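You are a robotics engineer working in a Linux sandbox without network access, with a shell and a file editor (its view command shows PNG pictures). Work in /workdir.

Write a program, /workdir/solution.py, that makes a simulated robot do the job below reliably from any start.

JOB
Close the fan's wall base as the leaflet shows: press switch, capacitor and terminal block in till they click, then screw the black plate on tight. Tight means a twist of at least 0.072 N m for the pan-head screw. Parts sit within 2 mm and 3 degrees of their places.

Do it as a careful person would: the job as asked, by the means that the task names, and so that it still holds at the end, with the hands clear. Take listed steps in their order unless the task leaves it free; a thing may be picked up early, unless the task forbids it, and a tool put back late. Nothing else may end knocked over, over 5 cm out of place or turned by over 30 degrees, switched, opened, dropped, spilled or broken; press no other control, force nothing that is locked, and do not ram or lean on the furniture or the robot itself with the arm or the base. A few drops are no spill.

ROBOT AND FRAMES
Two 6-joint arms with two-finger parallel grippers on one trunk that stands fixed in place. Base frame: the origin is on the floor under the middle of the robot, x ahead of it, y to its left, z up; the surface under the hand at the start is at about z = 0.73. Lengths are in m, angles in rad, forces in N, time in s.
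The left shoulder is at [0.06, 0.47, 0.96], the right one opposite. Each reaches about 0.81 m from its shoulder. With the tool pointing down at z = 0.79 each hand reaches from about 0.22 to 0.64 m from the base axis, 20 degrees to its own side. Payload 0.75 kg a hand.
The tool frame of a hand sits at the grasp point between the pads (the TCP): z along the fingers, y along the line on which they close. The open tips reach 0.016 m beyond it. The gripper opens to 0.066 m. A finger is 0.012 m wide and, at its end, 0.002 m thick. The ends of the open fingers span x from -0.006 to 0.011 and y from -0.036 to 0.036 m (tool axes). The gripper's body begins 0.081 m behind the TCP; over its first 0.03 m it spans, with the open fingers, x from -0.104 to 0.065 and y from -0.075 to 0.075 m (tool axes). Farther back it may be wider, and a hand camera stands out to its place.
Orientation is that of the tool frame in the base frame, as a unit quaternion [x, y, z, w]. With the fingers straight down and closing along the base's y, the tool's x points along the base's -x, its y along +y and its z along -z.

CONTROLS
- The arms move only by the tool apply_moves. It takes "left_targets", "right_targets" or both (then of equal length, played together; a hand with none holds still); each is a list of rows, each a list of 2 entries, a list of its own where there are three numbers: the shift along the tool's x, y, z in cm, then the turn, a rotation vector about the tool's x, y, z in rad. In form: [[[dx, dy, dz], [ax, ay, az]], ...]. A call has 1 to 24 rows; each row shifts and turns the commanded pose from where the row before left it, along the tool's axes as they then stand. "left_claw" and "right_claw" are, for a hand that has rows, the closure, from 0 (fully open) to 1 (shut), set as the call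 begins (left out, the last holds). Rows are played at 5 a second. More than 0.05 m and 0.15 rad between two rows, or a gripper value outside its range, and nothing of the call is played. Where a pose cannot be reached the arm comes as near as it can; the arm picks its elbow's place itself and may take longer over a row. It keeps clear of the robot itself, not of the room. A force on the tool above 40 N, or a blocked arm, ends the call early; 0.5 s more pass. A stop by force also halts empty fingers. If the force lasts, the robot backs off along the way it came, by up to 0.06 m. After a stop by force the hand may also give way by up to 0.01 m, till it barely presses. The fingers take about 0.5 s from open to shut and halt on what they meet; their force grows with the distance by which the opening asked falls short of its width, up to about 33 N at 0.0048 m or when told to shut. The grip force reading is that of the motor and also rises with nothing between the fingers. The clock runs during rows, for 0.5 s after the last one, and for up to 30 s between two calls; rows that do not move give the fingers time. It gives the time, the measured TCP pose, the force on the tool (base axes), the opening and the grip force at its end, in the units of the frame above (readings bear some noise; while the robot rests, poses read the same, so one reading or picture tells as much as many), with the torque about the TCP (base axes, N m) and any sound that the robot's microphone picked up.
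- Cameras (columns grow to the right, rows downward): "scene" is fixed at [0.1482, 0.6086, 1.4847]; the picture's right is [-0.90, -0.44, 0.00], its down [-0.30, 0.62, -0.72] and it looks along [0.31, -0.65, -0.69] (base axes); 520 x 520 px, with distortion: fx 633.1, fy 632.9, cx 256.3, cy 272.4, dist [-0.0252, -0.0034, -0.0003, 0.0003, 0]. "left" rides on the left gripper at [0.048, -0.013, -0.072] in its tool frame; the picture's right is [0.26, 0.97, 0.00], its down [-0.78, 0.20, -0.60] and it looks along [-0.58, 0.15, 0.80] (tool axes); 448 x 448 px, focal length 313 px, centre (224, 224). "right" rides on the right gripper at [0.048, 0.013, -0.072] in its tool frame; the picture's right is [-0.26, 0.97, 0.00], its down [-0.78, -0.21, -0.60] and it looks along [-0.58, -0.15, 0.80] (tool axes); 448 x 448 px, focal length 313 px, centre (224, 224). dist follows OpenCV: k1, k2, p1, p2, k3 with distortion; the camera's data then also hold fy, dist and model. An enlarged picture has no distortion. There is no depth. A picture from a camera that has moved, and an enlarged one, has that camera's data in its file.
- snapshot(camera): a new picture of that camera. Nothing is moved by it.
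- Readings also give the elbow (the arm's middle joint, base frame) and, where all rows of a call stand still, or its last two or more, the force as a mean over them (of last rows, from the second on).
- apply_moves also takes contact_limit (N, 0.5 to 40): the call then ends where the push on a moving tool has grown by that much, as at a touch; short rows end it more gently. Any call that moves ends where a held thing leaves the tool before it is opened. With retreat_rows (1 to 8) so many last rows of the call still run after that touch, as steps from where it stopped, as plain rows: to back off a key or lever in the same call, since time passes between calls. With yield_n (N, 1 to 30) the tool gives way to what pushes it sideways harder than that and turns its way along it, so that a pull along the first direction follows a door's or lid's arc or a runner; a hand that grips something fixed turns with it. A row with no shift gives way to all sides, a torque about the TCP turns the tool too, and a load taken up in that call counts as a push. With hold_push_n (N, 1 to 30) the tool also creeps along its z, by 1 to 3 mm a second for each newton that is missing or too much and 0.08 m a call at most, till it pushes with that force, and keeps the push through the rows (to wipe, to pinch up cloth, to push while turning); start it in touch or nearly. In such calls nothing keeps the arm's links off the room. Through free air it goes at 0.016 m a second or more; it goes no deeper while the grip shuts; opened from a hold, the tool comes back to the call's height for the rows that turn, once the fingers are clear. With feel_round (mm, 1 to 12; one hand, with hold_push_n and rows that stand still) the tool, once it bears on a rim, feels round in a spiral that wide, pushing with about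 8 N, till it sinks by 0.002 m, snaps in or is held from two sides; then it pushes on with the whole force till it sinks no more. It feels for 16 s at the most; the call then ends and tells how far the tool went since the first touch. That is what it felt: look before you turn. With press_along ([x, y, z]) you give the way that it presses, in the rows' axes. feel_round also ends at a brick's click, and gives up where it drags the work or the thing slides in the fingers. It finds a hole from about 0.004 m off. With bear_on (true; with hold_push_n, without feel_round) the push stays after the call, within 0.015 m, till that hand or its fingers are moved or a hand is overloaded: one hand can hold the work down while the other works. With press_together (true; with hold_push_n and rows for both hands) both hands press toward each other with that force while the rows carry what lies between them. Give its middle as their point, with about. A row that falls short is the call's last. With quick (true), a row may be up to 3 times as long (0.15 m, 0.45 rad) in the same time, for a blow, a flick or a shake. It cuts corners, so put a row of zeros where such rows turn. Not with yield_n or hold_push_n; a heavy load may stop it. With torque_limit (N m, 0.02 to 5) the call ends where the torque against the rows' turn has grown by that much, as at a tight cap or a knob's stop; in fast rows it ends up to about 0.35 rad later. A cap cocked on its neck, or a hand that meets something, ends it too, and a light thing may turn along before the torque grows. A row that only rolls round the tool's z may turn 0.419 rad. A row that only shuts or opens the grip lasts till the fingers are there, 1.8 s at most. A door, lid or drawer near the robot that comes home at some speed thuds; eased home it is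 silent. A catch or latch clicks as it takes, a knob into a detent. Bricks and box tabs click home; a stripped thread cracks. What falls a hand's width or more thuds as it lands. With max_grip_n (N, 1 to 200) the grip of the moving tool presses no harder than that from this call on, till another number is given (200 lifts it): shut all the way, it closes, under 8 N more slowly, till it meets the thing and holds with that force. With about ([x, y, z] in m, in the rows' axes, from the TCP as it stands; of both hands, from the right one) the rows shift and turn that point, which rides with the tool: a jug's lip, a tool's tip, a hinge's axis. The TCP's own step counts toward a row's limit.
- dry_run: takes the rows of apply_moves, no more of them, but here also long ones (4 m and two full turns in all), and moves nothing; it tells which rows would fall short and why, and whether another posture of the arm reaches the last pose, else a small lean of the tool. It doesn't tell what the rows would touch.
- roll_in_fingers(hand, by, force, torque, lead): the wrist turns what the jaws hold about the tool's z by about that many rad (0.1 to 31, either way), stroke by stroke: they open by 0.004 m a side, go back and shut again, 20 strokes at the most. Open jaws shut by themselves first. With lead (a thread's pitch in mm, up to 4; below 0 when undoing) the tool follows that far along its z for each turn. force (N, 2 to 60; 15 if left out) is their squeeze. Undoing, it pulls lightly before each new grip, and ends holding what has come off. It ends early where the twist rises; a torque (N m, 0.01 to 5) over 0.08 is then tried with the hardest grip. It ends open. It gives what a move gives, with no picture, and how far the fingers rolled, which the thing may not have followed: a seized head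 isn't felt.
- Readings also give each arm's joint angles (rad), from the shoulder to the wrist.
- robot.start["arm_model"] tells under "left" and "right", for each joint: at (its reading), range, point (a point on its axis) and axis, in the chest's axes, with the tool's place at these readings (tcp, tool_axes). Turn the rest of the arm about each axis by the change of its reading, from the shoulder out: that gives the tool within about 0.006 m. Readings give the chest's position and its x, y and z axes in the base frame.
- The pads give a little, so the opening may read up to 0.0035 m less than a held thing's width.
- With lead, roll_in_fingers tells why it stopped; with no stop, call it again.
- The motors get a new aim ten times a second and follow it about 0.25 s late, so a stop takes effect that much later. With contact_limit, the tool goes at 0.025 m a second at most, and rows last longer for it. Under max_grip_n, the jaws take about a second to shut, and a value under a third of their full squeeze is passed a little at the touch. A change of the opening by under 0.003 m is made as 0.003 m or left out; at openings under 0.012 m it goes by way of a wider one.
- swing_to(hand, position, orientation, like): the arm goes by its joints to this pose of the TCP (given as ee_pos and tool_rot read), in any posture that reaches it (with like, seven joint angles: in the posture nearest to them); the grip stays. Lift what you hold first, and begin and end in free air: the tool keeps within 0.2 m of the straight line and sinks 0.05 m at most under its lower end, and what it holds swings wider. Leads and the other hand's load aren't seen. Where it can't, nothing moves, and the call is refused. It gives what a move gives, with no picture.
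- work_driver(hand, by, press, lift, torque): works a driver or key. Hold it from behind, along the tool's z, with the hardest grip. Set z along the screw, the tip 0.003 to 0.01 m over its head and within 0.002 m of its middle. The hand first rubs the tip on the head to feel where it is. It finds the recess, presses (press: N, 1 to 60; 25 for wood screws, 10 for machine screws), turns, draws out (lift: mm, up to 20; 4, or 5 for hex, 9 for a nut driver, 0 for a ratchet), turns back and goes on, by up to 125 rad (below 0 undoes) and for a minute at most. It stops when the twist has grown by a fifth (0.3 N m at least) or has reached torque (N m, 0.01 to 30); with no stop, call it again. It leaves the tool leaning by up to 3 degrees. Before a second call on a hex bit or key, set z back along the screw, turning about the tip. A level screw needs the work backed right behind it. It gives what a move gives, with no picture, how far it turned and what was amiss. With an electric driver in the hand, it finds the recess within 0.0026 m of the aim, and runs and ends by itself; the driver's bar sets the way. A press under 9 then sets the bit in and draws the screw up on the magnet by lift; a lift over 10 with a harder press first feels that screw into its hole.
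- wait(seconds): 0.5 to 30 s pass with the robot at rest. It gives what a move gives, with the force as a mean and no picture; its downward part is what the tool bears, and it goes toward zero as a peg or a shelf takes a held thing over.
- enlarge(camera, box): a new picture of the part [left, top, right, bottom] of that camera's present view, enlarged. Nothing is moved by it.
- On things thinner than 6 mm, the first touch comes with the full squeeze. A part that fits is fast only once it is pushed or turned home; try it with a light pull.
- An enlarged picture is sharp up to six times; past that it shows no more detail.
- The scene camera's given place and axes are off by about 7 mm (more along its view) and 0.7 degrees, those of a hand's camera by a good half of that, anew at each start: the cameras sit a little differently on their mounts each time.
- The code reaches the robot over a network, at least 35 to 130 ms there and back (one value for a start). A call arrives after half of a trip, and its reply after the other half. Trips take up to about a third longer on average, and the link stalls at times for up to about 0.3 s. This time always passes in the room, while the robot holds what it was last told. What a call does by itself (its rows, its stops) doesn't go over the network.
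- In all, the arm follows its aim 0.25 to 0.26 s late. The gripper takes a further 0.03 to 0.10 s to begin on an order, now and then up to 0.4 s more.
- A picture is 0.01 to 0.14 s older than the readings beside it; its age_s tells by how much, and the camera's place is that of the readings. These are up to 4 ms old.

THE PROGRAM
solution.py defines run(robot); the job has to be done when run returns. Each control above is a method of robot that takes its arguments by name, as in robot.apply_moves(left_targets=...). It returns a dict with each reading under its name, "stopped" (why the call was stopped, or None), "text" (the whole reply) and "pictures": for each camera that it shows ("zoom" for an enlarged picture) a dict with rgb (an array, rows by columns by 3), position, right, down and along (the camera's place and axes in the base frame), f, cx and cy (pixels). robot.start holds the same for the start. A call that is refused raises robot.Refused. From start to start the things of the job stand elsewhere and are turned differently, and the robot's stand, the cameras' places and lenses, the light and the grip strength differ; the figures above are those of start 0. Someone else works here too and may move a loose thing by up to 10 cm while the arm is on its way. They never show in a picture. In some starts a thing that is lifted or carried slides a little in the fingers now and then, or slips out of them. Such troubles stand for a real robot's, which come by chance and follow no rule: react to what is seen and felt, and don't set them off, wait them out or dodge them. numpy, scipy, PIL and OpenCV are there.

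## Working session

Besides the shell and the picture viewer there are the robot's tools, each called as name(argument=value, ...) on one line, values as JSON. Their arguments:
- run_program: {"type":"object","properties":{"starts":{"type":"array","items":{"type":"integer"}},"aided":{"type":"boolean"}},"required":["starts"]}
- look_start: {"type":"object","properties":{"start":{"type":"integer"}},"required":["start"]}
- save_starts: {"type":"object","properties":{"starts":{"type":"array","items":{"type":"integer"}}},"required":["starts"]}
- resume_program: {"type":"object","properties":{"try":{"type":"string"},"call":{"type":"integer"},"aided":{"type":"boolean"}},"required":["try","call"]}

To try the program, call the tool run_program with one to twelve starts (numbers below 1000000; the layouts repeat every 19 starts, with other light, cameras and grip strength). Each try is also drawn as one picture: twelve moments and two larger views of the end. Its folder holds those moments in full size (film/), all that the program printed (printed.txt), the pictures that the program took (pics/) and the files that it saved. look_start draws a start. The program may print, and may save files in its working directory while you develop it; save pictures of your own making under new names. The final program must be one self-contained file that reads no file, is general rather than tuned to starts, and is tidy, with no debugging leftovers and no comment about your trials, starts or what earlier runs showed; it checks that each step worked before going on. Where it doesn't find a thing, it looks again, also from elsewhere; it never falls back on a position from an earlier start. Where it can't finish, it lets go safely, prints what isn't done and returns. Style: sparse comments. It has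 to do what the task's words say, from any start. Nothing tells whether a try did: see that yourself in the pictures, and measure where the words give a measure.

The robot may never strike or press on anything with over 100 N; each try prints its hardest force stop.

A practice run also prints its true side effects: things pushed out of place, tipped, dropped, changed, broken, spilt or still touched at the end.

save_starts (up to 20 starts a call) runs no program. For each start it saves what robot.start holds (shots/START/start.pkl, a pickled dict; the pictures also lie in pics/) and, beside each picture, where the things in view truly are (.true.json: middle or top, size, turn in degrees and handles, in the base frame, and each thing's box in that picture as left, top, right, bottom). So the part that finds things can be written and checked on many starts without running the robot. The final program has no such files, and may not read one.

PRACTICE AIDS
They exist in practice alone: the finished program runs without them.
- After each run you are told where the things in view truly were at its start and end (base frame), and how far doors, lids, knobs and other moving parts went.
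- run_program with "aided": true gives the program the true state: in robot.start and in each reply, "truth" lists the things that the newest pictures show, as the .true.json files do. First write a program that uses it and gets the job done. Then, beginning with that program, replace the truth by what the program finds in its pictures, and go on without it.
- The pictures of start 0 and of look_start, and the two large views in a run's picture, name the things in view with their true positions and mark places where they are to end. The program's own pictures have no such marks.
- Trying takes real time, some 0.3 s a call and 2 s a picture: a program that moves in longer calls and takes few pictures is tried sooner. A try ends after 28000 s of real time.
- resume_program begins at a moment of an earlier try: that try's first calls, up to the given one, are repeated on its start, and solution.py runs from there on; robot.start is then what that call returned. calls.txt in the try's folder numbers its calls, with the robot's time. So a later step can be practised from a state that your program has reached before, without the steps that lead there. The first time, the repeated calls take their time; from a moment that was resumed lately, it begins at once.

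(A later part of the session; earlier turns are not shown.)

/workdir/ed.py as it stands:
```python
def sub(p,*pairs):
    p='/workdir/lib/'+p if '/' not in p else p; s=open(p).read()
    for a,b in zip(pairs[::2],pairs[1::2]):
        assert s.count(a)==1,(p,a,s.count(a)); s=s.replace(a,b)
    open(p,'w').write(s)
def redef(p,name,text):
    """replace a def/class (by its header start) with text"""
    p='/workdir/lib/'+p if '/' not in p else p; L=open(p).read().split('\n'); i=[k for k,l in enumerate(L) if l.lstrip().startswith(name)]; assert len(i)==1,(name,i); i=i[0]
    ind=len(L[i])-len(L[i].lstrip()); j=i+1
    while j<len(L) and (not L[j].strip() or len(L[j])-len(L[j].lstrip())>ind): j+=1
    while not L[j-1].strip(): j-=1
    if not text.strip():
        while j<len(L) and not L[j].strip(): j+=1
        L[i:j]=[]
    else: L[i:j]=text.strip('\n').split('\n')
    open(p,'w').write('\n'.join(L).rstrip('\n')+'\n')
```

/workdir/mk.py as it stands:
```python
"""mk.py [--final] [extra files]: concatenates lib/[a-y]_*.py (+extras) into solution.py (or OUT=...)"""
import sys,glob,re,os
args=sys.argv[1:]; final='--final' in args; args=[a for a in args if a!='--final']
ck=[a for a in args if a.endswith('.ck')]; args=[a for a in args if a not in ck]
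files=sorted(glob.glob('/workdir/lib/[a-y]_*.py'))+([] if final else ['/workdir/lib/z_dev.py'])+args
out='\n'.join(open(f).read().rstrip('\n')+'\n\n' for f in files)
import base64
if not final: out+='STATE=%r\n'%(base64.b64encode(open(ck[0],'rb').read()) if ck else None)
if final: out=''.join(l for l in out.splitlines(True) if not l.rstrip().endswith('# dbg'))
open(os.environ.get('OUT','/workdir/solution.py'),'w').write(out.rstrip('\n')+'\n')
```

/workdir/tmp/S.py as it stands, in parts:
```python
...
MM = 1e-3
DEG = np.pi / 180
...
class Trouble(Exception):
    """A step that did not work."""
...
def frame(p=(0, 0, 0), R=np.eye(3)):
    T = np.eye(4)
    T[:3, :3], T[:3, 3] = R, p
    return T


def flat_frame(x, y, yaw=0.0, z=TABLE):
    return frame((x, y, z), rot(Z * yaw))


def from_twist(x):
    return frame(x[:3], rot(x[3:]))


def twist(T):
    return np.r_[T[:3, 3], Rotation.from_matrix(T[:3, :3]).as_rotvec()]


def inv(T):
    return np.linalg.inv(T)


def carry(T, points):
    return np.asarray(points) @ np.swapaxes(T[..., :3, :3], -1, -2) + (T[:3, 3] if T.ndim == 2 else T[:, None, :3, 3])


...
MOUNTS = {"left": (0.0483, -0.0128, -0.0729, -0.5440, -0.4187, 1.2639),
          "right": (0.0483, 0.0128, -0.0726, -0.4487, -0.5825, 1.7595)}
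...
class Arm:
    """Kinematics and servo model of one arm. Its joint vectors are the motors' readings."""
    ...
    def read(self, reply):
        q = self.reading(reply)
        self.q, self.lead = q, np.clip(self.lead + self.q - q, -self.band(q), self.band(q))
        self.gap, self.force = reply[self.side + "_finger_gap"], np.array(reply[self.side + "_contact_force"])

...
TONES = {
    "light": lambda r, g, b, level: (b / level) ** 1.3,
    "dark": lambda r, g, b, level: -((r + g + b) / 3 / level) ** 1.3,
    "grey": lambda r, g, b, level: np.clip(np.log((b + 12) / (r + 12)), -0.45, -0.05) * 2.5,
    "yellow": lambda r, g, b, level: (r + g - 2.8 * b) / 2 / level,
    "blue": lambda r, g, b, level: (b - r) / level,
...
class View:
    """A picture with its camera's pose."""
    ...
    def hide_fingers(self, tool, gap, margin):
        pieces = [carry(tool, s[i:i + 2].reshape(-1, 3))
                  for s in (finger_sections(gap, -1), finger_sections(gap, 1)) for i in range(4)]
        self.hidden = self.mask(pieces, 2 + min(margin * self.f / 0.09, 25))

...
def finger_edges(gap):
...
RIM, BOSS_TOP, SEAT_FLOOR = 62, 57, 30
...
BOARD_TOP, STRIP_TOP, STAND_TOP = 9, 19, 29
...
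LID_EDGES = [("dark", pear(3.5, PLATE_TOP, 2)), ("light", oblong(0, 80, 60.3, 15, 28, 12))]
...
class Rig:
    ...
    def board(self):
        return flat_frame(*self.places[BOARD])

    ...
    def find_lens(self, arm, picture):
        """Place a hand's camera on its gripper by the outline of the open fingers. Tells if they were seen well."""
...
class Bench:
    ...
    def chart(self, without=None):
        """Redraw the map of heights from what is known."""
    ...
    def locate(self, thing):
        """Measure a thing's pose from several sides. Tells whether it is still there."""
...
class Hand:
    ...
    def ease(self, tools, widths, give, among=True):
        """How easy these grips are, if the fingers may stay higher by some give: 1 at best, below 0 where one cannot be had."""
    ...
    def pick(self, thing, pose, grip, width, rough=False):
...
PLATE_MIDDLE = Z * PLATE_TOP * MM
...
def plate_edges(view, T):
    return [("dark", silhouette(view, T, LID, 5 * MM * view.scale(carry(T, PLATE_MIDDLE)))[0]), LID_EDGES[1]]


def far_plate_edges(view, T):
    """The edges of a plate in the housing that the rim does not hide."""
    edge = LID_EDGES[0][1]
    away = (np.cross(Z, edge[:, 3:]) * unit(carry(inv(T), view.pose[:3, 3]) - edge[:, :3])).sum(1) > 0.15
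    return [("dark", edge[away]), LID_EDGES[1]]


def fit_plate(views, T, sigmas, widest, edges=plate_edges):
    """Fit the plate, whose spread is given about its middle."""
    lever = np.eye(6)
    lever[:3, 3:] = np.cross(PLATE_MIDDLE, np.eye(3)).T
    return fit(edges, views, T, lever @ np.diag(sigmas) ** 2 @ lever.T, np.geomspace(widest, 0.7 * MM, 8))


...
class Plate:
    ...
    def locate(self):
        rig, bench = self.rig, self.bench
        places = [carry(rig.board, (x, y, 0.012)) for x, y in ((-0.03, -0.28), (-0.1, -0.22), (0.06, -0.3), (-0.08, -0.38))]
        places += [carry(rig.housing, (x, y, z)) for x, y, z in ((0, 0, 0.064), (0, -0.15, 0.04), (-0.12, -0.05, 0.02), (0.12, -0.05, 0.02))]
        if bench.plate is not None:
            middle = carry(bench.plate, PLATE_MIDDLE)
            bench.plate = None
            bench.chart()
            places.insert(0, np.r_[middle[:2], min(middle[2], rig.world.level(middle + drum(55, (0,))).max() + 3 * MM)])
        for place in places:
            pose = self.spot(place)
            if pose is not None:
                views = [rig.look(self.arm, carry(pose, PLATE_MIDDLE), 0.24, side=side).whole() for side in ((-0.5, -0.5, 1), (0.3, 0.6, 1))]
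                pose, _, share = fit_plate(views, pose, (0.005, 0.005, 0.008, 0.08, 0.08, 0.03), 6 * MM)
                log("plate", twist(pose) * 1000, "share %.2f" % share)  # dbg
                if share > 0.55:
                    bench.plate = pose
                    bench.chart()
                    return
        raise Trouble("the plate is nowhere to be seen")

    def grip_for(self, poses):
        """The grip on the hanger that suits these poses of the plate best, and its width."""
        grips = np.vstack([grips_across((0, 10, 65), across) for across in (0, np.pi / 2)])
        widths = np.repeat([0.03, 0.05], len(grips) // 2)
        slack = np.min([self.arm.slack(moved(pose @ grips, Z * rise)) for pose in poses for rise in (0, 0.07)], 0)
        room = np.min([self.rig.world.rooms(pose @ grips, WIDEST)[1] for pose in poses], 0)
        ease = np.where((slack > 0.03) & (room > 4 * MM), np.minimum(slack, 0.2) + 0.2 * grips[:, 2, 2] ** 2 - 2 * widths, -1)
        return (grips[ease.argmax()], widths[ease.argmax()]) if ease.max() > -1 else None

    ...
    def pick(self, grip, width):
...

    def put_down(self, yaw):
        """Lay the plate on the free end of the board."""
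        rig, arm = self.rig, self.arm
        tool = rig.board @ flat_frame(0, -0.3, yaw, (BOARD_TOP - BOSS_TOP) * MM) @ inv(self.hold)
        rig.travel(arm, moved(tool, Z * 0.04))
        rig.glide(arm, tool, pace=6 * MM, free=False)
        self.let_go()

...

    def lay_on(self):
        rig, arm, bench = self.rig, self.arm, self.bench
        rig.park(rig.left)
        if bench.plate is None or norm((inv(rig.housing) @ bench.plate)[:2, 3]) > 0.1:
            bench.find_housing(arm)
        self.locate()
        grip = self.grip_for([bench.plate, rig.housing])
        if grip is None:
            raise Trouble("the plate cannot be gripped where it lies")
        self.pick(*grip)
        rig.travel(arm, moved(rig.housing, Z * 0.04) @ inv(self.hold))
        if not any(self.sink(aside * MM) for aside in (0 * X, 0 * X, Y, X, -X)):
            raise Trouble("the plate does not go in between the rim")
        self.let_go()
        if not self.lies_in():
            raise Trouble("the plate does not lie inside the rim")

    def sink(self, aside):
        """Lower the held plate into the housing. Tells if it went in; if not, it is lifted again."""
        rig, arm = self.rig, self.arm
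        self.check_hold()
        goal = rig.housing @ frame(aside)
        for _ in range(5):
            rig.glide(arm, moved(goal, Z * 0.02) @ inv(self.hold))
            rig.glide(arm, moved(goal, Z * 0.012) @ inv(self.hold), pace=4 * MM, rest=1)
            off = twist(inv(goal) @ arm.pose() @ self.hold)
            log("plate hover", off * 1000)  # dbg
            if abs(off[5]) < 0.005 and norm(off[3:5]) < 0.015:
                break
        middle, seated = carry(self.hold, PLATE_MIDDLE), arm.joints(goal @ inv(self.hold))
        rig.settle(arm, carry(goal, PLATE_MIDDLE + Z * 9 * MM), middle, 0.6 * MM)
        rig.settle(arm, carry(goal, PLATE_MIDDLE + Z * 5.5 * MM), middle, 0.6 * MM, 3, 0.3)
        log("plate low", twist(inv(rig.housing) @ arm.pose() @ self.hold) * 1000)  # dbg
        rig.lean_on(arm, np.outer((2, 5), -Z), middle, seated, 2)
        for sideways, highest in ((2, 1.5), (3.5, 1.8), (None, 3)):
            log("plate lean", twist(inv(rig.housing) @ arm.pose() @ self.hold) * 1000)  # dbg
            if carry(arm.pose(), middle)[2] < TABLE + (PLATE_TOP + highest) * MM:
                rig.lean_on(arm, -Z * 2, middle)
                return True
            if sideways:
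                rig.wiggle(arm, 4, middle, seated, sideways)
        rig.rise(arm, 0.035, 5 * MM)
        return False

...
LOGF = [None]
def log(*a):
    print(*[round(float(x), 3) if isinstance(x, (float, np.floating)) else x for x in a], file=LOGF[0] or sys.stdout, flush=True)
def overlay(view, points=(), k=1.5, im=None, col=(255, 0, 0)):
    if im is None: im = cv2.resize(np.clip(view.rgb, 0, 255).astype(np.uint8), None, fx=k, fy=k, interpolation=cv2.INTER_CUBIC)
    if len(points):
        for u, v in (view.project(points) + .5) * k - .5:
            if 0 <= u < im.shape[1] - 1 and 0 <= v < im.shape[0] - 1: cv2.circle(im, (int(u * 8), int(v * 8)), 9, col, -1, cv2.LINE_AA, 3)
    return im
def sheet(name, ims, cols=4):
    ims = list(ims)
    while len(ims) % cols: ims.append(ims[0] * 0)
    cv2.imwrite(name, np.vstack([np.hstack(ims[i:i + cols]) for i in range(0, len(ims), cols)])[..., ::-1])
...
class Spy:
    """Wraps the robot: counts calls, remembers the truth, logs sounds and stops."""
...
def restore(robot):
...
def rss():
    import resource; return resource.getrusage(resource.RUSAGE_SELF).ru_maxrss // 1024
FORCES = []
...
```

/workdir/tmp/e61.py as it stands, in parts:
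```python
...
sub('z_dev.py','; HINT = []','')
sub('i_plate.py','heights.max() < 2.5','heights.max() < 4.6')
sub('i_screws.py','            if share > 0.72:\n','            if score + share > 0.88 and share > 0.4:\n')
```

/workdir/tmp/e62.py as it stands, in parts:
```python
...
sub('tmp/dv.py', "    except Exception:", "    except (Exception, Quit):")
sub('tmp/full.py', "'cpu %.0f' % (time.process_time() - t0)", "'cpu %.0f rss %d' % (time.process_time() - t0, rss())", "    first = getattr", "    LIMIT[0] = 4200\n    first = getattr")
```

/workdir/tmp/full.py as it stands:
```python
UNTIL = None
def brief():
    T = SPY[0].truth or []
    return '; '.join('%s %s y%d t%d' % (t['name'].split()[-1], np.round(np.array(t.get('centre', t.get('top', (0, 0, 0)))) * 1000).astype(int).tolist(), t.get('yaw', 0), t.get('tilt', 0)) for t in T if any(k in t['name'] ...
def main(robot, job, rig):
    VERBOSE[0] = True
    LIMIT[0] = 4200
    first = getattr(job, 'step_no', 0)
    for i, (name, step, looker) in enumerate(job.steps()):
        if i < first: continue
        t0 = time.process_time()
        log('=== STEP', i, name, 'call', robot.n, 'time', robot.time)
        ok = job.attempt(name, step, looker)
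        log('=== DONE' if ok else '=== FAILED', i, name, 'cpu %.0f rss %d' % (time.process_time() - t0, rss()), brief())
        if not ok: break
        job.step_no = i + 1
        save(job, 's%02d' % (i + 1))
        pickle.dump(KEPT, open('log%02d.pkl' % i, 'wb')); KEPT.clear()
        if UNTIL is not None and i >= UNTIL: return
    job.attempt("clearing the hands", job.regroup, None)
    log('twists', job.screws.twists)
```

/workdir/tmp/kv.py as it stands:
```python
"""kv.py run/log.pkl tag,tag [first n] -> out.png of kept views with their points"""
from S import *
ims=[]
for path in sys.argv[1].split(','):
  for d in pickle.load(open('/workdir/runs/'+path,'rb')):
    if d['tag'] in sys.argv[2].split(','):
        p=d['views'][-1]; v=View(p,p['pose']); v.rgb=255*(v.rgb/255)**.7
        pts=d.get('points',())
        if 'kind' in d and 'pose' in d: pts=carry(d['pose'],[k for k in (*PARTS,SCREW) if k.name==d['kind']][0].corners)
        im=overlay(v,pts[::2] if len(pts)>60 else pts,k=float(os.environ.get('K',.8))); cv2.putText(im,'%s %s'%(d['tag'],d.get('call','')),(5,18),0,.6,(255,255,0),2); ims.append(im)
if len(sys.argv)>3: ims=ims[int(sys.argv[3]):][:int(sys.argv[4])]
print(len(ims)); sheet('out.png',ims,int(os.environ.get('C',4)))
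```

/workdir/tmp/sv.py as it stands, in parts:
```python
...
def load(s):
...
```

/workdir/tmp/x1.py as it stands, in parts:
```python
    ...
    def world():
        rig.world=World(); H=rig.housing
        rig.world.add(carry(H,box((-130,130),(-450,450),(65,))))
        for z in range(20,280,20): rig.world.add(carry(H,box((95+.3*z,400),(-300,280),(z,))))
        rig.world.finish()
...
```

```bash
cd /workdir && grep -a "^plate \[" runs/05[234]_start*/out.txt | cut -c1-140; cd tmp; K=.7 C=4 python kv.py 053_start10/log.pkl,052_start0/log.pkl,052_start1/log.pkl,053_start18/log.pkl plate
```

```text
runs/052_start0/out.txt:plate [  470.44  -306.41   680.17   -18.58    19.95 -1636.64] share 0.59
runs/052_start1/out.txt:plate [  398.11  -346.33   684.03     7.26    -3.6  -2447.66] share 0.89
runs/052_start2/out.txt:plate [ 433.12 -446.56  683.01  -64.15  -52.47 1497.37] share 0.77
runs/052_start2/out.txt:plate [ 338.97 -436.18  683.87  -63.47  -55.59 1493.3 ] share 0.71
runs/052_start3/out.txt:plate [  410.83  -421.55   684.58     9.23   -24.33 -1098.66] share 0.73
runs/052_start4/out.txt:plate [ 451.02 -480.45  684.63    0.02   -7.16 -261.07] share 0.99
runs/052_start5/out.txt:plate [  451.11  -409.24   681.07    -0.76    25.47 -1241.17] share 0.53
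runs/052_start5/out.txt:plate [  450.02  -408.36   683.01   -10.72    47.48 -1246.74] share 0.57
runs/052_start6/out.txt:plate [ 464.22 -345.53  680.12   -1.84    0.24   14.46] share 0.55
runs/052_start6/out.txt:plate [ 464.   -345.38  680.67   -1.96    1.98   15.51] share 0.62
runs/052_start7/out.txt:plate [ 424.68 -355.37  684.34    1.39  -13.19 -595.57] share 0.65
runs/052_start8/out.txt:plate [ 474.06 -427.96  680.48    0.68   -2.11  137.64] share 0.66
runs/052_start9/out.txt:plate [ 462.18 -399.99  679.59    3.22    4.48    9.11] share 0.71
runs/053_start10/out.txt:plate [  419.05  -285.97   681.93    -4.43    -3.54 -1503.3 ] share 0.67
runs/053_start11/out.txt:plate [ 518.24 -349.53  683.55    0.55   -4.37    3.46] share 0.99
runs/053_start12/out.txt:plate [ 550.87 -357.37  681.98    9.13   21.7   -10.37] share 0.80
runs/053_start13/out.txt:plate [ 461.85 -401.73  682.54   -1.32  -10.07    9.05] share 0.79
runs/053_start14/out.txt:plate [ 454.12 -400.97  682.64    5.36   -2.07    2.76] share 0.92
runs/053_start15/out.txt:plate [ 461.99 -457.28  681.23    7.7     4.39  -11.39] share 0.94
runs/053_start16/out.txt:plate [ 468.24 -349.9   683.17   -2.16    1.69  364.17] share 0.91
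runs/053_start17/out.txt:plate [  482.4   -338.03   683.03    -2.44    -9.91 -1571.03] share 0.74
runs/053_start18/out.txt:plate [  415.6   -431.26   683.29    -1.26    -3.46 -2045.08] share 0.89
runs/054_start0/out.txt:plate [  470.49  -306.46   681.19   -14.97    17.24 -1635.91] share 0.60
runs/054_start0/out.txt:plate [  365.82  -224.84   682.24    -4.16     6.98 -1680.48] share 0.83
runs/054_start0/out.txt:plate [408.05  35.73 732.01   2.59   4.14 -51.75] share 0.60
runs/054_start0/out.txt:plate [409.09  37.28 733.19  19.38  -6.53 -49.75] share 0.61
runs/054_start0/out.txt:plate [407.72  35.65 732.85  12.29  12.69 -47.96] share 0.59
runs/054_start0/out.txt:plate [409.34  37.72 733.18  27.21  -9.01 -47.53] share 0.67
runs/054_start0/out.txt:plate [409.23  37.16 733.32  25.28  -7.12 -45.9 ] share 0.62
runs/054_start1/out.txt:plate [  398.31  -346.35   684.03     7.36    -3.06 -2446.74] share 0.89
runs/054_start1/out.txt:plate [  321.28  -258.9    682.91    -2.71    -7.01 -2498.87] share 0.88
runs/054_start1/out.txt:plate [397.74  38.8  733.29  -6.53  -2.17 -63.85] share 0.67
runs/054_start1/out.txt:plate [398.51  40.02 734.03   6.49  -9.38 -65.06] share 0.60
runs/054_start1/out.txt:plate [400.39  39.28 731.49 -14.93 -32.27 -74.97] share 0.71
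runs/054_start2/out.txt:plate [ 433.   -446.95  683.03  -66.63  -49.99 1496.58] share 0.74
runs/054_start2/out.txt:plate [ 329.81 -211.59  684.57  -58.69  -54.96 1455.54] share 0.80
runs/054_start2/out.txt:plate [424.56  37.26 733.11 -11.29 -13.62 -65.28] share 0.76
runs/054_start2/out.txt:plate [423.48  36.82 734.31 -10.94  -4.37 -67.06] share 0.66
runs/054_start3/out.txt:plate [  411.13  -421.23   684.11    11.06   -29.97 -1098.18] share 0.67
runs/054_start4/out.txt:plate [ 450.78 -480.19  684.62    0.83   -1.86 -260.15] share 0.99
runs/054_start4/out.txt:plate [ 364.65 -481.26  685.1    -5.73   -2.47 -288.22] share 0.92
runs/054_start5/out.txt:plate [  449.86  -408.63   682.28     0.92    43.59 -1246.84] share 0.49
runs/054_start5/out.txt:plate [  450.48  -409.29   681.5     -3.64    17.72 -1246.64] share 0.55
runs/054_start5/out.txt:plate [  449.26  -408.13   683.2      1.3     52.58 -1246.12] share 0.53
runs/054_start5/out.txt:plate [  449.75  -408.38   682.31    -0.71    43.81 -1246.85] share 0.49
runs/054_start5/out.txt:plate [  449.29  -408.24   683.12    -3.39    53.79 -1247.78] share 0.51
runs/054_start5/out.txt:plate [  451.19  -409.76   681.5     -5.17    12.96 -1247.98] share 0.55
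runs/054_start5/out.txt:plate [  449.73  -408.57   682.74    -7.32    33.57 -1251.  ] share 0.57
runs/054_start6/out.txt:plate [ 464.8  -345.47  680.33   -2.23   -2.21   14.14] share 0.58
runs/054_start7/out.txt:plate [ 424.61 -355.26  684.48    3.52   -5.45 -594.48] share 0.88
runs/054_start8/out.txt:plate [ 474.1  -427.89  680.57    0.69   -1.92  137.87] share 0.66
runs/054_start9/out.txt:plate [ 462.34 -400.13  679.59    2.      4.96    9.24] share 0.71
runs/054_start9/out.txt:plate [ 402.79 -279.93  681.94    2.91    2.3   -43.45] share 0.91
runs/054_start9/out.txt:plate [413.97  31.09 733.98  25.92 -16.53 -55.06] share 0.57
runs/054_start9/out.txt:plate [413.58  31.3  733.36  17.01 -10.79 -51.74] share 0.59
runs/054_start9/out.txt:plate [414.71  25.24 732.03  17.95 -39.05 -63.8 ] share 0.54
runs/054_start9/out.txt:plate [ 401.98 -271.72  682.02    4.73    4.42  -49.11] share 0.99
4
```

View /workdir/tmp/out.png

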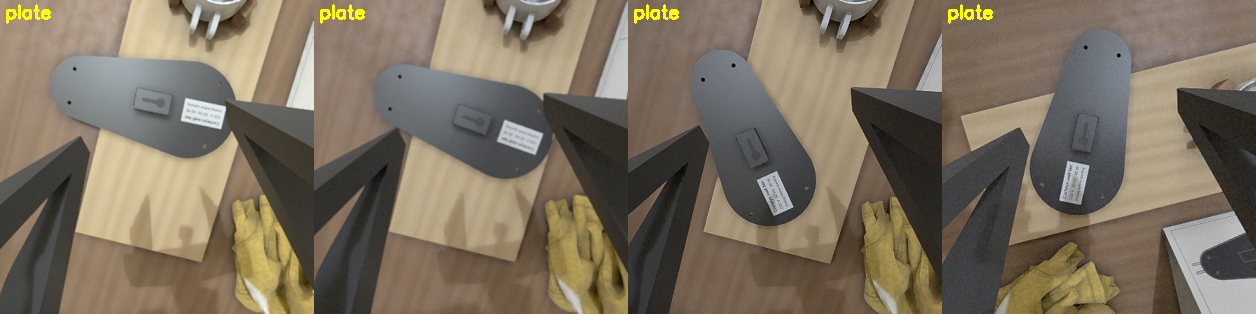

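```bash
cd /workdir/tmp && cat > t67.py <<'EOF'
from S import *
import glob
for w in (.5,1,1.5):
    TONES['k%g'%w]=lambda r,g,b,level,w=w: TONES['dark'](r,g,b,level)+w*TONES['grey'](r,g,b,level)
def E(tone): return lambda view,T: [(tone,plate_edges(view,T)[0][1]),LID_EDGES[1]]
for f in sorted(glob.glob('../runs/05[237]_start*/log*.pkl')):
    try: L=[d for d in pickle.load(open(f,'rb')) if d['tag'] in('plate','platehold')]
    except Exception: continue
    for d in L[:24]:
        p=d['views'][-1]; v=View(p,p['pose'],d['white']); v.hide_fingers(d['tool'],d['gap'],.7*MM)
        R=[fit_plate([v], d['pose'], (0.005, 0.005, 0.008, 0.08, 0.08, 0.03), 4 * MM,E(t)) for t in ('dark','k0.5','k1','k1.5')]
        if max(r[2] for r in R)>.4: print(f[8:30], d['tag'], carry(R[0][0],PLATE_MIDDLE).round(2), np.array([r[2] for r in R]), (carry(R[2][0],PLATE_MIDDLE)-carry(R[0][0],PLATE_MIDDLE))*1000, twist(R[2][0]@inv(R[0][0]))[3:]*1000)
EOF
python t67.py 2>&1 | tail -110
```

```text
052_start0/log.pkl plate [ 0.47 -0.31  0.74] [0.67 0.74 0.77 0.76] [ 0.4   0.27 -1.4 ] [-12.66  14.47   0.95]
052_start1/log.pkl plate [ 0.4  -0.35  0.74] [0.77 0.96 0.98 0.95] [ 0.05 -0.32 -0.29] [17.72  4.72 -2.47]
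052_start2/log.pkl plate [ 0.43 -0.45  0.75] [0.74 0.83 0.92 0.94] [-1.3   1.27 -4.22] [-0.48 13.07 10.66]
052_start2/log.pkl plate [ 0.33 -0.44  0.74] [0.73 0.84 0.86 0.88] [-0.07 -0.03 -0.51] [ 6.67 -0.36 -0.63]
052_start3/log.pkl plate [ 0.41 -0.42  0.74] [0.96 0.99 0.99 0.97] [ 0.05 -0.08 -1.31] [ 2.52 10.2   0.09]
052_start4/log.pkl plate [ 0.45 -0.48  0.74] [1. 1. 1. 1.] [ 0.17 -0.07 -0.93] [ 2.09 12.91  0.52]
052_start5/log.pkl plate [ 0.45 -0.41  0.74] [0.92 0.96 0.88 0.85] [ 0.07  0.31 -2.09] [-22.51   4.9   -0.53]
052_start5/log.pkl plate [ 0.45 -0.41  0.74] [0.96 0.94 0.82 0.75] [ 0.87 -0.79 -2.83] [-16.74   1.76  -2.69]
052_start6/log.pkl plate [ 0.46 -0.35  0.74] [1.   1.   0.99 0.95] [ 0.4   0.06 -2.93] [13.94 36.02  1.15]
052_start6/log.pkl plate [ 0.46 -0.35  0.74] [1.   0.88 0.76 0.78] [ 0.77 -0.48 -2.27] [-12.99 -10.31  -7.37]
052_start7/log.pkl plate [ 0.42 -0.36  0.74] [1. 1. 1. 1.] [ 0.04  0.06 -1.16] [ 3.68  9.56 -0.31]
052_start8/log.pkl plate [ 0.48 -0.43  0.74] [1.   1.   0.99 0.99] [ 0.27  0.04 -1.57] [-0.34 19.49  0.95]
052_start9/log.pkl plate [ 0.46 -0.4   0.74] [1. 1. 1. 1.] [ 0.25  0.07 -1.19] [ 2.03 25.02  0.95]
053_start10/log.pkl plate [ 0.42 -0.29  0.74] [0.72 0.79 0.82 0.82] [ 0.4   0.21 -1.51] [19.97 19.27 -3.12]
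053_start11/log.pkl plate [ 0.52 -0.35  0.74] [1. 1. 1. 1.] [ 0.17  0.09 -0.82] [ 0.26 14.3   0.49]
053_start12/log.pkl plate [ 0.55 -0.36  0.74] [1. 1. 1. 1.] [ 0.24  0.07 -1.28] [ 2.17 20.05  0.57]
053_start13/log.pkl plate [ 0.46 -0.4   0.74] [1. 1. 1. 1.] [ 0.15  0.14 -1.69] [ 3.89 12.35  0.32]
053_start14/log.pkl plate [ 0.45 -0.4   0.74] [1. 1. 1. 1.] [ 0.31  0.14 -1.38] [ 1.08 24.01  1.16]
053_start15/log.pkl plate [ 0.46 -0.46  0.74] [1. 1. 1. 1.] [ 0.2   0.12 -1.89] [ 3.77 13.13  0.43]
053_start16/log.pkl plate [ 0.47 -0.35  0.74] [0.83 0.91 0.98 0.95] [ 0.02  0.14 -1.77] [ 4.58 36.84  1.45]
053_start17/log.pkl plate [ 0.48 -0.34  0.74] [0.83 0.86 0.86 0.8 ] [ 0.35 -0.23 -0.86] [36.51  6.04 -0.06]
053_start18/log.pkl plate [ 0.42 -0.43  0.74] [0.8  0.95 0.97 0.94] [ 0.23 -0.15 -0.73] [ 6.95 12.62 -2.2 ]
057_start0/log01.pkl plate [ 0.47 -0.31  0.74] [0.66 0.73 0.73 0.77] [ 0.4   0.29 -1.42] [-12.62  13.12   0.88]
057_start0/log06.pkl plate [ 0.37 -0.23  0.74] [0.74 0.78 0.82 0.81] [ 0.45 -0.23 -0.7 ] [28.08 18.02 -1.23]
057_start0/log06.pkl platehold [ 0.37 -0.23  0.81] [1. 1. 1. 1.] [0. 0. 0.] [ 0. -0. -0.]
057_start0/log06.pkl platehold [0.41 0.03 0.83] [1. 1. 1. 1.] [0. 0. 0.] [-0. -0. -0.]
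057_start12/log01.pkl plate [ 0.55 -0.36  0.74] [1. 1. 1. 1.] [ 0.2   0.11 -1.48] [ 3.13 12.2   0.69]
057_start12/log06.pkl plate [ 0.41 -0.28  0.74] [1. 1. 1. 1.] [ 0.05  0.23 -1.3 ] [2.8  8.01 0.47]
057_start12/log06.pkl platehold [ 0.41 -0.28  0.81] [1. 1. 1. 1.] [0. 0. 0.] [-0. -0. -0.]
057_start12/log06.pkl platehold [0.41 0.04 0.83] [1. 1. 1. 1.] [0. 0. 0.] [-0. -0.  0.]
057_start15/log01.pkl plate [ 0.46 -0.46  0.74] [1. 1. 1. 1.] [ 0.17  0.12 -1.97] [ 4.27 12.03  0.36]
057_start15/log06.pkl plate [ 0.39 -0.28  0.74] [0.98 1.   1.   1.  ] [ 0.01  0.22 -1.5 ] [ 2.99 10.73  0.29]
057_start15/log06.pkl platehold [ 0.39 -0.28  0.81] [1. 1. 1. 1.] [0. 0. 0.] [-0.  0.  0.]
057_start15/log06.pkl platehold [0.41 0.04 0.83] [1. 1. 1. 1.] [0. 0. 0.] [-0. -0.  0.]
057_start2/log.pkl plate [ 0.33 -0.22  0.74] [0.88 0.95 0.95 0.95] [-0.04  0.04 -0.81] [3.49 3.36 0.29]
057_start2/log.pkl platehold [ 0.33 -0.22  0.82] [0.98 0.98 0.98 0.98] [0. 0. 0.] [ 0. -0. -0.]
057_start2/log.pkl platehold [0.43 0.03 0.83] [1. 1. 1. 1.] [0. 0. 0.] [ 0. -0.  0.]
057_start2/log.pkl platehold [0.43 0.03 0.82] [1. 1. 1. 1.] [0. 0. 0.] [ 0. -0.  0.]
057_start2/log.pkl platehold [0.43 0.03 0.82] [1. 1. 1. 1.] [0. 0. 0.] [ 0. -0. -0.]
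057_start2/log.pkl platehold [0.43 0.03 0.83] [1. 1. 1. 1.] [0. 0. 0.] [ 0. -0. -0.]
057_start2/log.pkl platehold [0.43 0.03 0.83] [1. 1. 1. 1.] [0. 0. 0.] [ 0. -0. -0.]
057_start2/log.pkl plate [ 0.41 -0.28  0.74] [0.97 1.   1.   1.  ] [-0.01  0.16 -1.01] [ 1.92  9.5  -0.3 ]
057_start2/log.pkl platehold [ 0.41 -0.27  0.81] [1. 1. 1. 1.] [ 0.04  0.04 -0.16] [-0.02  0.27  1.38]
057_start2/log.pkl plate [ 0.47 -0.15  0.79] [0.42 0.43 0.4  0.4 ] [-0.02  0.18 -0.34] [-3.36 19.1  -1.22]
057_start2/log.pkl plate [ 0.48 -0.18  0.75] [0.66 0.68 0.65 0.61] [ 0.58  0.08 -0.69] [ 2.4  25.84  7.21]
057_start2/log.pkl plate [ 0.38 -0.47  0.74] [0.46 0.46 0.45 0.46] [-0.08  0.03  0.01] [ 0.58 -0.98  0.42]
057_start2/log.pkl plate [0.43 0.02 0.8 ] [0.35 0.36 0.37 0.42] [-0.02  0.56  1.15] [-4.74 15.55  0.36]
057_start2/log.pkl plate [ 0.47 -0.18  0.77] [1.   1.   0.94 0.86] [ 0.07  0.05 -0.5 ] [-2.33  8.36  0.55]
057_start2/log.pkl plate [ 0.48 -0.18  0.75] [0.66 0.66 0.63 0.57] [ 0.65  0.13 -1.01] [ 0.38 22.06  5.93]
057_start2/log.pkl plate [ 0.47 -0.17  0.76] [0.31 0.56 0.56 0.57] [-0.87 -0.09 -7.15] [ 64.47   0.06 -10.86]
057_start2/log.pkl plate [0.43 0.02 0.8 ] [0.64 0.64 0.65 0.64] [-0.11 -0.21  0.71] [-0.59  2.32 -0.49]
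057_start2/log.pkl plate [ 0.47 -0.18  0.77] [1.   1.   0.96 0.84] [ 0.02  0.07 -0.66] [-3.11  5.47 -0.87]
057_start2/log01.pkl plate [ 0.43 -0.45  0.75] [0.75 0.84 0.92 0.96] [-1.33  1.21 -4.72] [ 1.04 16.28  9.62]
057_start3/log01.pkl plate [ 0.41 -0.42  0.74] [0.96 0.99 0.99 0.94] [ 0.03 -0.05 -1.42] [-0.23  7.96 -0.21]
057_start3/log06.pkl plate [ 0.34 -0.29  0.74] [0.86 0.89 0.91 0.92] [ 0.12  0.31 -1.13] [-4.05  5.64 -1.75]
057_start3/log06.pkl platehold [ 0.34 -0.29  0.81] [0.86 0.97 0.87 0.87] [0.11 0.14 0.11] [-2.96  7.01 -1.82]
057_start3/log06.pkl platehold [0.4  0.03 0.83] [1. 1. 1. 1.] [ 0.11  0.08 -0.27] [1.97 2.15 1.29]
057_start4/log01.pkl plate [ 0.45 -0.48  0.74] [1. 1. 1. 1.] [ 0.19  0.05 -1.03] [-1.19 11.82  0.27]
057_start4/log01.pkl plate [ 0.38 -0.48  0.74] [0.98 0.99 1.   1.  ] [ 0.02  0.24 -0.91] [-1.02  5.5   0.18]
057_start4/log06.pkl plate [ 0.38 -0.31  0.74] [0.99 1.   0.99 0.99] [ 0.03  0.19 -0.8 ] [ 0.33  6.96 -0.17]
057_start4/log06.pkl platehold [ 0.38 -0.31  0.81] [1. 1. 1. 1.] [0. 0. 0.] [-0. -0. -0.]
057_start4/log06.pkl platehold [0.41 0.03 0.83] [1. 1. 1. 1.] [0. 0. 0.] [-0.  0. -0.]
057_start5/log01.pkl plate [ 0.45 -0.41  0.74] [0.92 0.97 0.88 0.86] [ 0.05  0.27 -2.01] [-18.46   4.8   -0.57]
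057_start5/log06.pkl plate [ 0.34 -0.29  0.74] [0.8  0.84 0.85 0.91] [ 0.39  0.43 -1.45] [-5.8  14.31 -4.24]
057_start5/log06.pkl platehold [ 0.35 -0.28  0.81] [1.   1.   0.97 1.  ] [ 0.24 -0.21  0.06] [3.16 9.46 2.63]
057_start5/log06.pkl platehold [0.41 0.03 0.83] [0.97 0.97 0.97 1.  ] [ 0.06  0.12 -0.49] [4.68 2.01 0.37]
057_start8/log01.pkl plate [ 0.48 -0.43  0.74] [1.   0.99 0.99 1.  ] [ 0.22  0.04 -1.7 ] [-0.94 18.37 -0.29]
057_start8/log06.pkl plate [ 0.4  -0.3   0.74] [0.98 1.   1.   0.98] [-0.03  0.24 -1.23] [ 0.1  10.39 -0.11]
057_start8/log06.pkl platehold [ 0.4  -0.3   0.81] [1. 1. 1. 1.] [0. 0. 0.] [-0.  0. -0.]
057_start8/log06.pkl platehold [0.4  0.04 0.83] [1. 1. 1. 1.] [0. 0. 0.] [ 0. -0. -0.]
057_start9/log01.pkl plate [ 0.46 -0.4   0.74] [1. 1. 1. 1.] [ 0.22  0.11 -1.31] [ 1.89 21.66  0.64]
057_start9/log06.pkl plate [ 0.4  -0.28  0.74] [0.96 1.   1.   1.  ] [ 0.05  0.17 -1.29] [ 4.05 12.18  0.55]
057_start9/log06.pkl platehold [ 0.4  -0.28  0.81] [1. 1. 1. 1.] [0. 0. 0.] [ 0. -0. -0.]
057_start9/log06.pkl platehold [0.41 0.03 0.83] [1. 1. 1. 1.] [0. 0. 0.] [ 0.  0. -0.]
```

```bash
cd /workdir/tmp && cat > t67.py <<'EOF'
from S import *
import glob
out=[]
for f in sorted(glob.glob('../runs/05[2347]_start*/log*.pkl')):
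    try: L=[d for d in pickle.load(open(f,'rb')) if d['tag'] in('plate',)]
    except Exception: continue
    for d in L[:41]:
        p=d['views'][-1]; v=View(p,p['pose'],d['white']); v.hide_fingers(d['tool'],d['gap'],.7*MM)
        T,_,s=fit_plate([v], d['pose'], (0.005, 0.005, 0.008, 0.08, 0.08, 0.03), 4 * MM)
        l=fit_plate([v], T, (2*MM,2*MM,MM,.01,.01,.01), 3 * MM, lambda *_: LID_EDGES[1:])[2]
        if s>.4 and (l<.9 or carry(T,PLATE_MIDDLE)[1]>-.1): print(f[8:30], carry(T,PLATE_MIDDLE).round(2), '%.2f %.2f'%(s,l))
        out.append(l if s>.6 else np.nan)
print(np.sort(out))
EOF
python t67.py 2>&1 | tail -60
```

```text
052_start0/log.pkl [ 0.47 -0.31  0.74] 0.67 0.85
054_start0/log.pkl [0.41 0.03 0.8 ] 0.91 1.00
054_start0/log.pkl [0.41 0.03 0.8 ] 0.89 1.00
054_start0/log.pkl [0.41 0.03 0.8 ] 0.87 1.00
054_start0/log.pkl [0.41 0.03 0.8 ] 0.88 1.00
054_start0/log.pkl [0.41 0.03 0.8 ] 0.88 1.00
054_start0/log01.pkl [ 0.47 -0.31  0.74] 0.66 0.85
054_start0/log06.pkl [ 0.37 -0.23  0.74] 0.75 0.64
054_start1/log.pkl [0.4  0.04 0.8 ] 0.81 0.98
054_start1/log.pkl [0.4  0.04 0.8 ] 0.84 1.00
054_start1/log.pkl [0.4  0.04 0.8 ] 0.82 0.96
054_start2/log06.pkl [0.42 0.04 0.8 ] 0.84 1.00
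054_start2/log06.pkl [0.42 0.04 0.8 ] 0.83 0.98
054_start5/log01.pkl [ 0.53 -0.12  0.75] 0.43 0.21
054_start9/log.pkl [0.41 0.03 0.8 ] 0.82 0.88
054_start9/log.pkl [0.41 0.03 0.8 ] 0.87 1.00
054_start9/log.pkl [0.41 0.02 0.79] 0.78 0.46
057_start0/log01.pkl [ 0.47 -0.31  0.74] 0.66 0.90
057_start0/log06.pkl [ 0.37 -0.23  0.74] 0.74 0.81
057_start2/log.pkl [ 0.47 -0.15  0.79] 0.42 0.50
057_start2/log.pkl [ 0.48 -0.18  0.75] 0.66 0.51
057_start2/log.pkl [ 0.38 -0.47  0.74] 0.46 0.00
057_start2/log.pkl [ 0.48 -0.18  0.75] 0.66 0.55
057_start2/log.pkl [0.43 0.02 0.8 ] 0.64 0.42
057_start2/log.pkl [ 0.48 -0.18  0.75] 0.67 0.53
057_start2/log.pkl [ 0.47 -0.17  0.75] 0.43 0.50
057_start2/log.pkl [ 0.48 -0.18  0.75] 0.65 0.49
057_start2/log.pkl [ 0.46 -0.17  0.75] 0.41 0.33
057_start2/log.pkl [ 0.38 -0.47  0.74] 0.43 0.00
057_start2/log.pkl [0.43 0.02 0.8 ] 0.67 0.42
057_start2/log.pkl [ 0.47 -0.17  0.75] 0.44 0.50
057_start2/log.pkl [ 0.48 -0.18  0.75] 0.63 0.50
057_start2/log.pkl [0.43 0.02 0.8 ] 0.66 0.40
057_start2/log.pkl [ 0.48 -0.18  0.75] 0.67 0.50
057_start2/log.pkl [ 0.39 -0.47  0.75] 0.49 0.00
057_start2/log.pkl [0.43 0.02 0.8 ] 0.67 0.44
[0.4  0.42 0.42 0.44 0.46 0.49 0.5  0.5  0.51 0.53 0.55 0.64 0.81 0.85 0.85 0.88 0.9  0.96 0.98 0.98 1.   1.   1.   1.   1.   1.   1.   1.   1.   1.   1.   1.   1.   1.   1.   1.   1.   1.   1.
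 1.   1.   1.   1.   1.   1.   1.   1.   1.   1.   1.   1.   1.   1.   1.   1.   1.   1.   1.   1.   1.   1.   1.   1.   1.   1.   1.   1.   1.   1.   1.   1.   1.   1.   1.   1.   1.   1.   1.
 1.   1.   1.   1.   1.   1.   1.   1.   1.   1.   1.   1.   1.   1.   1.    nan  nan  nan  nan  nan  nan  nan  nan  nan  nan  nan  nan  nan  nan  nan  nan  nan  nan  nan  nan  nan  nan  nan  nan
  nan  nan  nan]
```

```bash
cd /workdir && cat > tmp/e65.py <<'EOF'
from ed import *
sub('i_plate.py','''def far_plate_edges(view, T):''','''def label_edges(view, T):
    return LID_EDGES[1:]


def far_plate_edges(view, T):''',
'''                pose, _, share = fit_plate(views, pose, (0.005, 0.005, 0.008, 0.08, 0.08, 0.03), 6 * MM)
                log("plate", twist(pose) * 1000, "share %.2f" % share)  # dbg
                if share > 0.55:
''','''                fits = [fit_plate(views, pose, np.array((0.005, 0.005, 0.008, 0.08, 0.08, 0.03)) * k, 6 * MM * k) for k in (1, 2.5)]
                pose, _, share = fits[int(fits[1][2] > fits[0][2] + 0.1)]
                label = max(fit_plate([view], pose, (2 * MM, 2 * MM, MM, 0.01, 0.01, 0.01), 3 * MM, label_edges)[2] for view in views)
                log("plate", twist(pose) * 1000, "share %.2f label %.2f" % (share, label))  # dbg
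                if share > 0.38 and share + label > 1.2:
''','''    def put_down(self, yaw):
        """Lay the plate on the free end of the board."""
        rig, arm = self.rig, self.arm
        tool = rig.board @ flat_frame(0, -0.3, yaw, (BOARD_TOP - BOSS_TOP) * MM) @ inv(self.hold)
''','''    def resting(self, yaw):
        """The plate's pose on the free end of the board."""
        return self.rig.board @ flat_frame(0, -0.29, yaw, (BOARD_TOP - BOSS_TOP) * MM)

    def put_down(self, yaw):
        rig, arm = self.rig, self.arm
        tool = self.resting(yaw) @ inv(self.hold)
''','''    def lay_on(self):''','''    def take_up(self):
        """Lift the plate in a grip that suits the housing, if need be by way of the board's free end."""
        for _ in range(3):
            self.locate()
            grip = self.grip_for([self.bench.plate, self.rig.housing])
            if grip:
                return self.pick(*grip)
            for yaw in sorted(np.arange(-180, 180, 30) * DEG, key=abs):
                grip = self.grip_for([self.bench.plate, self.resting(yaw)])
                if grip:
                    break
            else:
                break
            self.pick(*grip)
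            self.put_down(yaw)
        raise Trouble("the plate cannot be gripped where it lies")

    def lay_on(self):''','''        self.locate()
        grip = self.grip_for([bench.plate, rig.housing])
        if grip is None:
            raise Trouble("the plate cannot be gripped where it lies")
        self.pick(*grip)
''','''        self.take_up()
''','''self.sink(aside * MM) for aside in (0 * X, 0 * X, Y, X, -X)''','''self.sink() for _ in range(3)''','def sink(self, aside):','def sink(self):',
'goal = rig.housing @ frame(aside)','goal = rig.housing',
'''        return (grips[ease.argmax()]''','''        log("plate grip", ease.max(), np.arccos(np.clip(-grips[ease.argmax(), 2, 2], -1, 1)) / DEG, widths[ease.argmax()])  # dbg
        return (grips[ease.argmax()]''')
sub('tmp/full.py','LIMIT[0] = 4200','LIMIT[0] = 4600',"    log('twists', job.screws.twists)","    log('twists', job.screws.twists)\n    log('forces', np.percentile(FORCES, (50, 90, 99, 100)))")
EOF
PYTHONPATH=. python tmp/e65.py && OUT=tmp/S.py python mk.py && cat > tmp/t68.py <<'EOF'
from S import *
import base64, S
class R: 
    Refused=Exception; start={}
S.STATE=base64.b64encode(open('/workdir/runs/057_start2/s06.ck','rb').read())
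job=restore(Spy(R())); b=job.bench; rig=job.rig
b.plate=from_twist(np.array([458.05,-162.96,716.35,224.16,201.25,-21.54])/1000); b.chart()
print(job.plate.grip_for([b.plate,rig.housing]) is not None)
for yaw in (0,.5,1.5,3.1): job.plate.grip_for([b.plate,job.plate.resting(yaw)])
h=rig.world.heights[450:1000,250:650]; cv2.imwrite('out.png',np.clip((h-.73)*3000,0,255).astype(np.uint8))
# lens
import json,glob
from PIL import Image
for s in list(range(19)):
    st=pickle.load(open(f'/workdir/shots/{s}/start.pkl','rb')); r=[]
    for side in ('left','right'):
        a=Arm(side,st); LOGF[0]=open('/dev/null','w'); Rig.find_lens(None,a,st['pictures'][side]); LOGF[0]=None
        r+=[side,'%.2f'%a.lens_match,(a.mount[:3,3]-MOUNTS[side][:3])*1000]
    print(s,*r)
print(rss())
EOF
cd tmp && python t68.py
```

```text
plate grip 0.317 20.0 0.03
True
plate grip 0.34 0.0 0.03
plate grip 0.34 0.0 0.03
plate grip 0.34 0.0 0.03
plate grip 0.34 0.0 0.03
0 left 1.00 [-1.51 -1.55  6.24] right 0.79 [-0.2  -0.65 -0.77]
1 left 0.98 [-4.95 -1.82  3.83] right 0.92 [-4.06  2.91  2.27]
2 left 1.00 [ 2.52 -0.8  -7.46] right 1.00 [-2.32  0.1   5.11]
3 left 0.94 [2.75 0.74 6.25] right 0.85 [ 1.86  0.97 -6.04]
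4 left 0.99 [-1.62 -0.44 -5.53] right 0.55 [  5.4   -6.17 -12.68]
5 left 0.95 [-0.54  2.03 -3.05] right 0.90 [ 0.68  1.4  -5.95]
6 left 0.99 [ 3.64 -3.52 -4.51] right 0.73 [-2.34 -1.8   4.06]
7 left 0.99 [-2.66  0.04  1.92] right 0.76 [ 0.01 -2.35 -0.74]
8 left 1.00 [ 1.7   2.25 -1.81] right 0.72 [-2.49 -1.96  5.09]
9 left 1.00 [ 1.   -0.81 -0.89] right 0.83 [-0.47  0.39  2.54]
10 left 0.99 [ 2.1  -0.86 -5.61] right 0.91 [2.44 1.89 1.27]
11 left 1.00 [-1.6  -0.98  3.97] right 0.92 [ 5.23  3.77 -1.86]
12 left 0.99 [-0.33  1.91 -0.99] right 0.90 [-3.62 -2.62  1.35]
13 left 1.00 [-1.2  -1.21 -2.26] right 0.80 [-3.88  1.81 -0.36]
14 left 1.00 [ 0.09 -3.04  4.62] right 0.93 [ 1.58  3.26 -0.86]
15 left 1.00 [ 0.36 -4.41  2.75] right 0.89 [-0.85 -0.24 -0.76]
16 left 0.98 [ 0.22  0.64 -0.35] right 0.91 [-2.16  6.05 -6.26]
17 left 1.00 [-3.81  4.09 12.12] right 0.88 [-0.34  4.61  1.69]
18 left 1.00 [-1.24  0.58  3.08] right 0.80 [-3.89 -1.56  4.75]
145
```

```bash
cd /workdir && grep -a "^lens right" runs/05[23]_start*/out.txt runs/057_start4/out.txt | cut -c1-120; cd tmp; cat > t69.py <<'EOF'
from S import *
import json,glob
from PIL import Image
ims=[]
for s in (4,6,8,7):
    st=pickle.load(open(f'/workdir/shots/{s}/start.pkl','rb'))
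    a=Arm('right',st); Rig.find_lens(None,a,st['pictures']['right'])
    v=View(st['pictures']['right'],a.mount); v.rgb=255*(v.rgb/255)**.7; ims.append(overlay(v,finger_edges(a.gap)[::2,:3],k=1))
sheet('out.png',ims,4)
st=pickle.load(open(f'/workdir/shots/4/start.pkl','rb'))
for p in sorted(glob.glob('../runs/057_start4/pics/*_right.png'))[:8]:
    d=json.load(open(p[:-3]+'json')); pic=dict(rgb=np.array(Image.open(p))[...,:3],f=d.get('f',313),cx=d.get('cx',224),cy=d.get('cy',224))
    a=Arm('right',st); Rig.find_lens(None,a,pic)
EOF
python t69.py
```

```text
runs/052_start0/out.txt:lens right [ 0.13  0.21  0.66 -1.63 -2.83 11.72] 0.788
runs/052_start1/out.txt:lens right [ 4.12 -2.76 -2.2  -4.19  0.12  3.26] 0.922
runs/052_start2/out.txt:lens right [ 1.99  0.71 -5.19 -9.92 -4.39 -3.22] 1.0
runs/052_start3/out.txt:lens right [-1.77 -0.58  6.15 -4.08  1.32 -1.39] 0.848
runs/052_start4/out.txt:lens right [ 0.69  3.1  -1.79 -0.84  6.65 -3.56] 0.792
runs/052_start5/out.txt:lens right [-0.85 -1.21  5.88 -4.09 -2.61  2.67] 0.891
runs/052_start6/out.txt:lens right [ 2.61  1.61 -3.89 -0.39  3.12  4.82] 0.73
runs/052_start7/out.txt:lens right [ 0.1   2.34  0.81  1.25  1.76 -1.82] 0.76
runs/052_start8/out.txt:lens right [ 2.51  1.55 -5.15  2.29 -0.46  4.98] 0.723
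runs/052_start9/out.txt:lens right [ 0.23  0.08 -2.62 -3.66 -2.63 -4.48] 0.825
runs/053_start10/out.txt:lens right [-2.31 -1.66 -1.13  1.07  3.11 -6.04] 0.909
runs/053_start11/out.txt:lens right [-5.69 -3.27  1.64 -2.71 -4.95 -5.65] 0.92
runs/053_start12/out.txt:lens right [ 3.73  3.07 -1.22 -3.8   2.03 -3.91] 0.903
runs/053_start13/out.txt:lens right [ 4.16 -1.49  0.6  -5.14  3.66  1.15] 0.802
runs/053_start14/out.txt:lens right [-1.72 -3.32  0.76 -0.15 -2.14  1.46] 0.933
runs/053_start15/out.txt:lens right [ 0.74  0.22  0.68  0.64 -1.29 -0.65] 0.885
runs/053_start16/out.txt:lens right [ 2.4  -5.79  6.46 -3.09  3.1  -0.37] 0.912
runs/053_start17/out.txt:lens right [ 0.01 -4.32 -1.84 -3.43 -4.52 -0.99] 0.878
runs/053_start18/out.txt:lens right [ 3.69  1.29 -4.92  1.5  -3.56  3.57] 0.798
runs/057_start4/out.txt:lens right [ 0.69  3.1  -1.79 -0.85  6.64 -3.55] 0.792
lens right [-5.25  6.27 12.78 -2.47  1.65  2.07] 0.551
lens right [ 2.61  1.61 -3.91 -0.36  3.15  4.72] 0.73
lens right [ 2.51  1.56 -5.13  2.36 -0.49  5.24] 0.723
lens right [ 0.1   2.34  0.81  1.28  1.83 -1.78] 0.76
lens right [-5.17  6.26 12.67 -2.38  0.95  2.99] 0.507
lens right [ 0.69  3.1  -1.77 -0.71  6.72 -3.36] 0.888
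lens right [ 0.7   3.11 -1.78 -0.56  6.48 -3.2 ] 0.92
lens right [ 0.69  3.09 -1.78 -1.17  6.63 -3.6 ] 0.992
lens right [ 0.69  3.08 -1.74 -1.39  7.18 -3.98] 0.96
lens right [ 0.7   3.11 -1.73 -1.06  7.97 -3.09] 0.856
lens right [ 0.68  3.08 -1.72 -0.74  5.95 -3.71] 0.96
lens right [ 0.7   3.11 -1.74 -1.46  7.28 -3.29] 0.728
```

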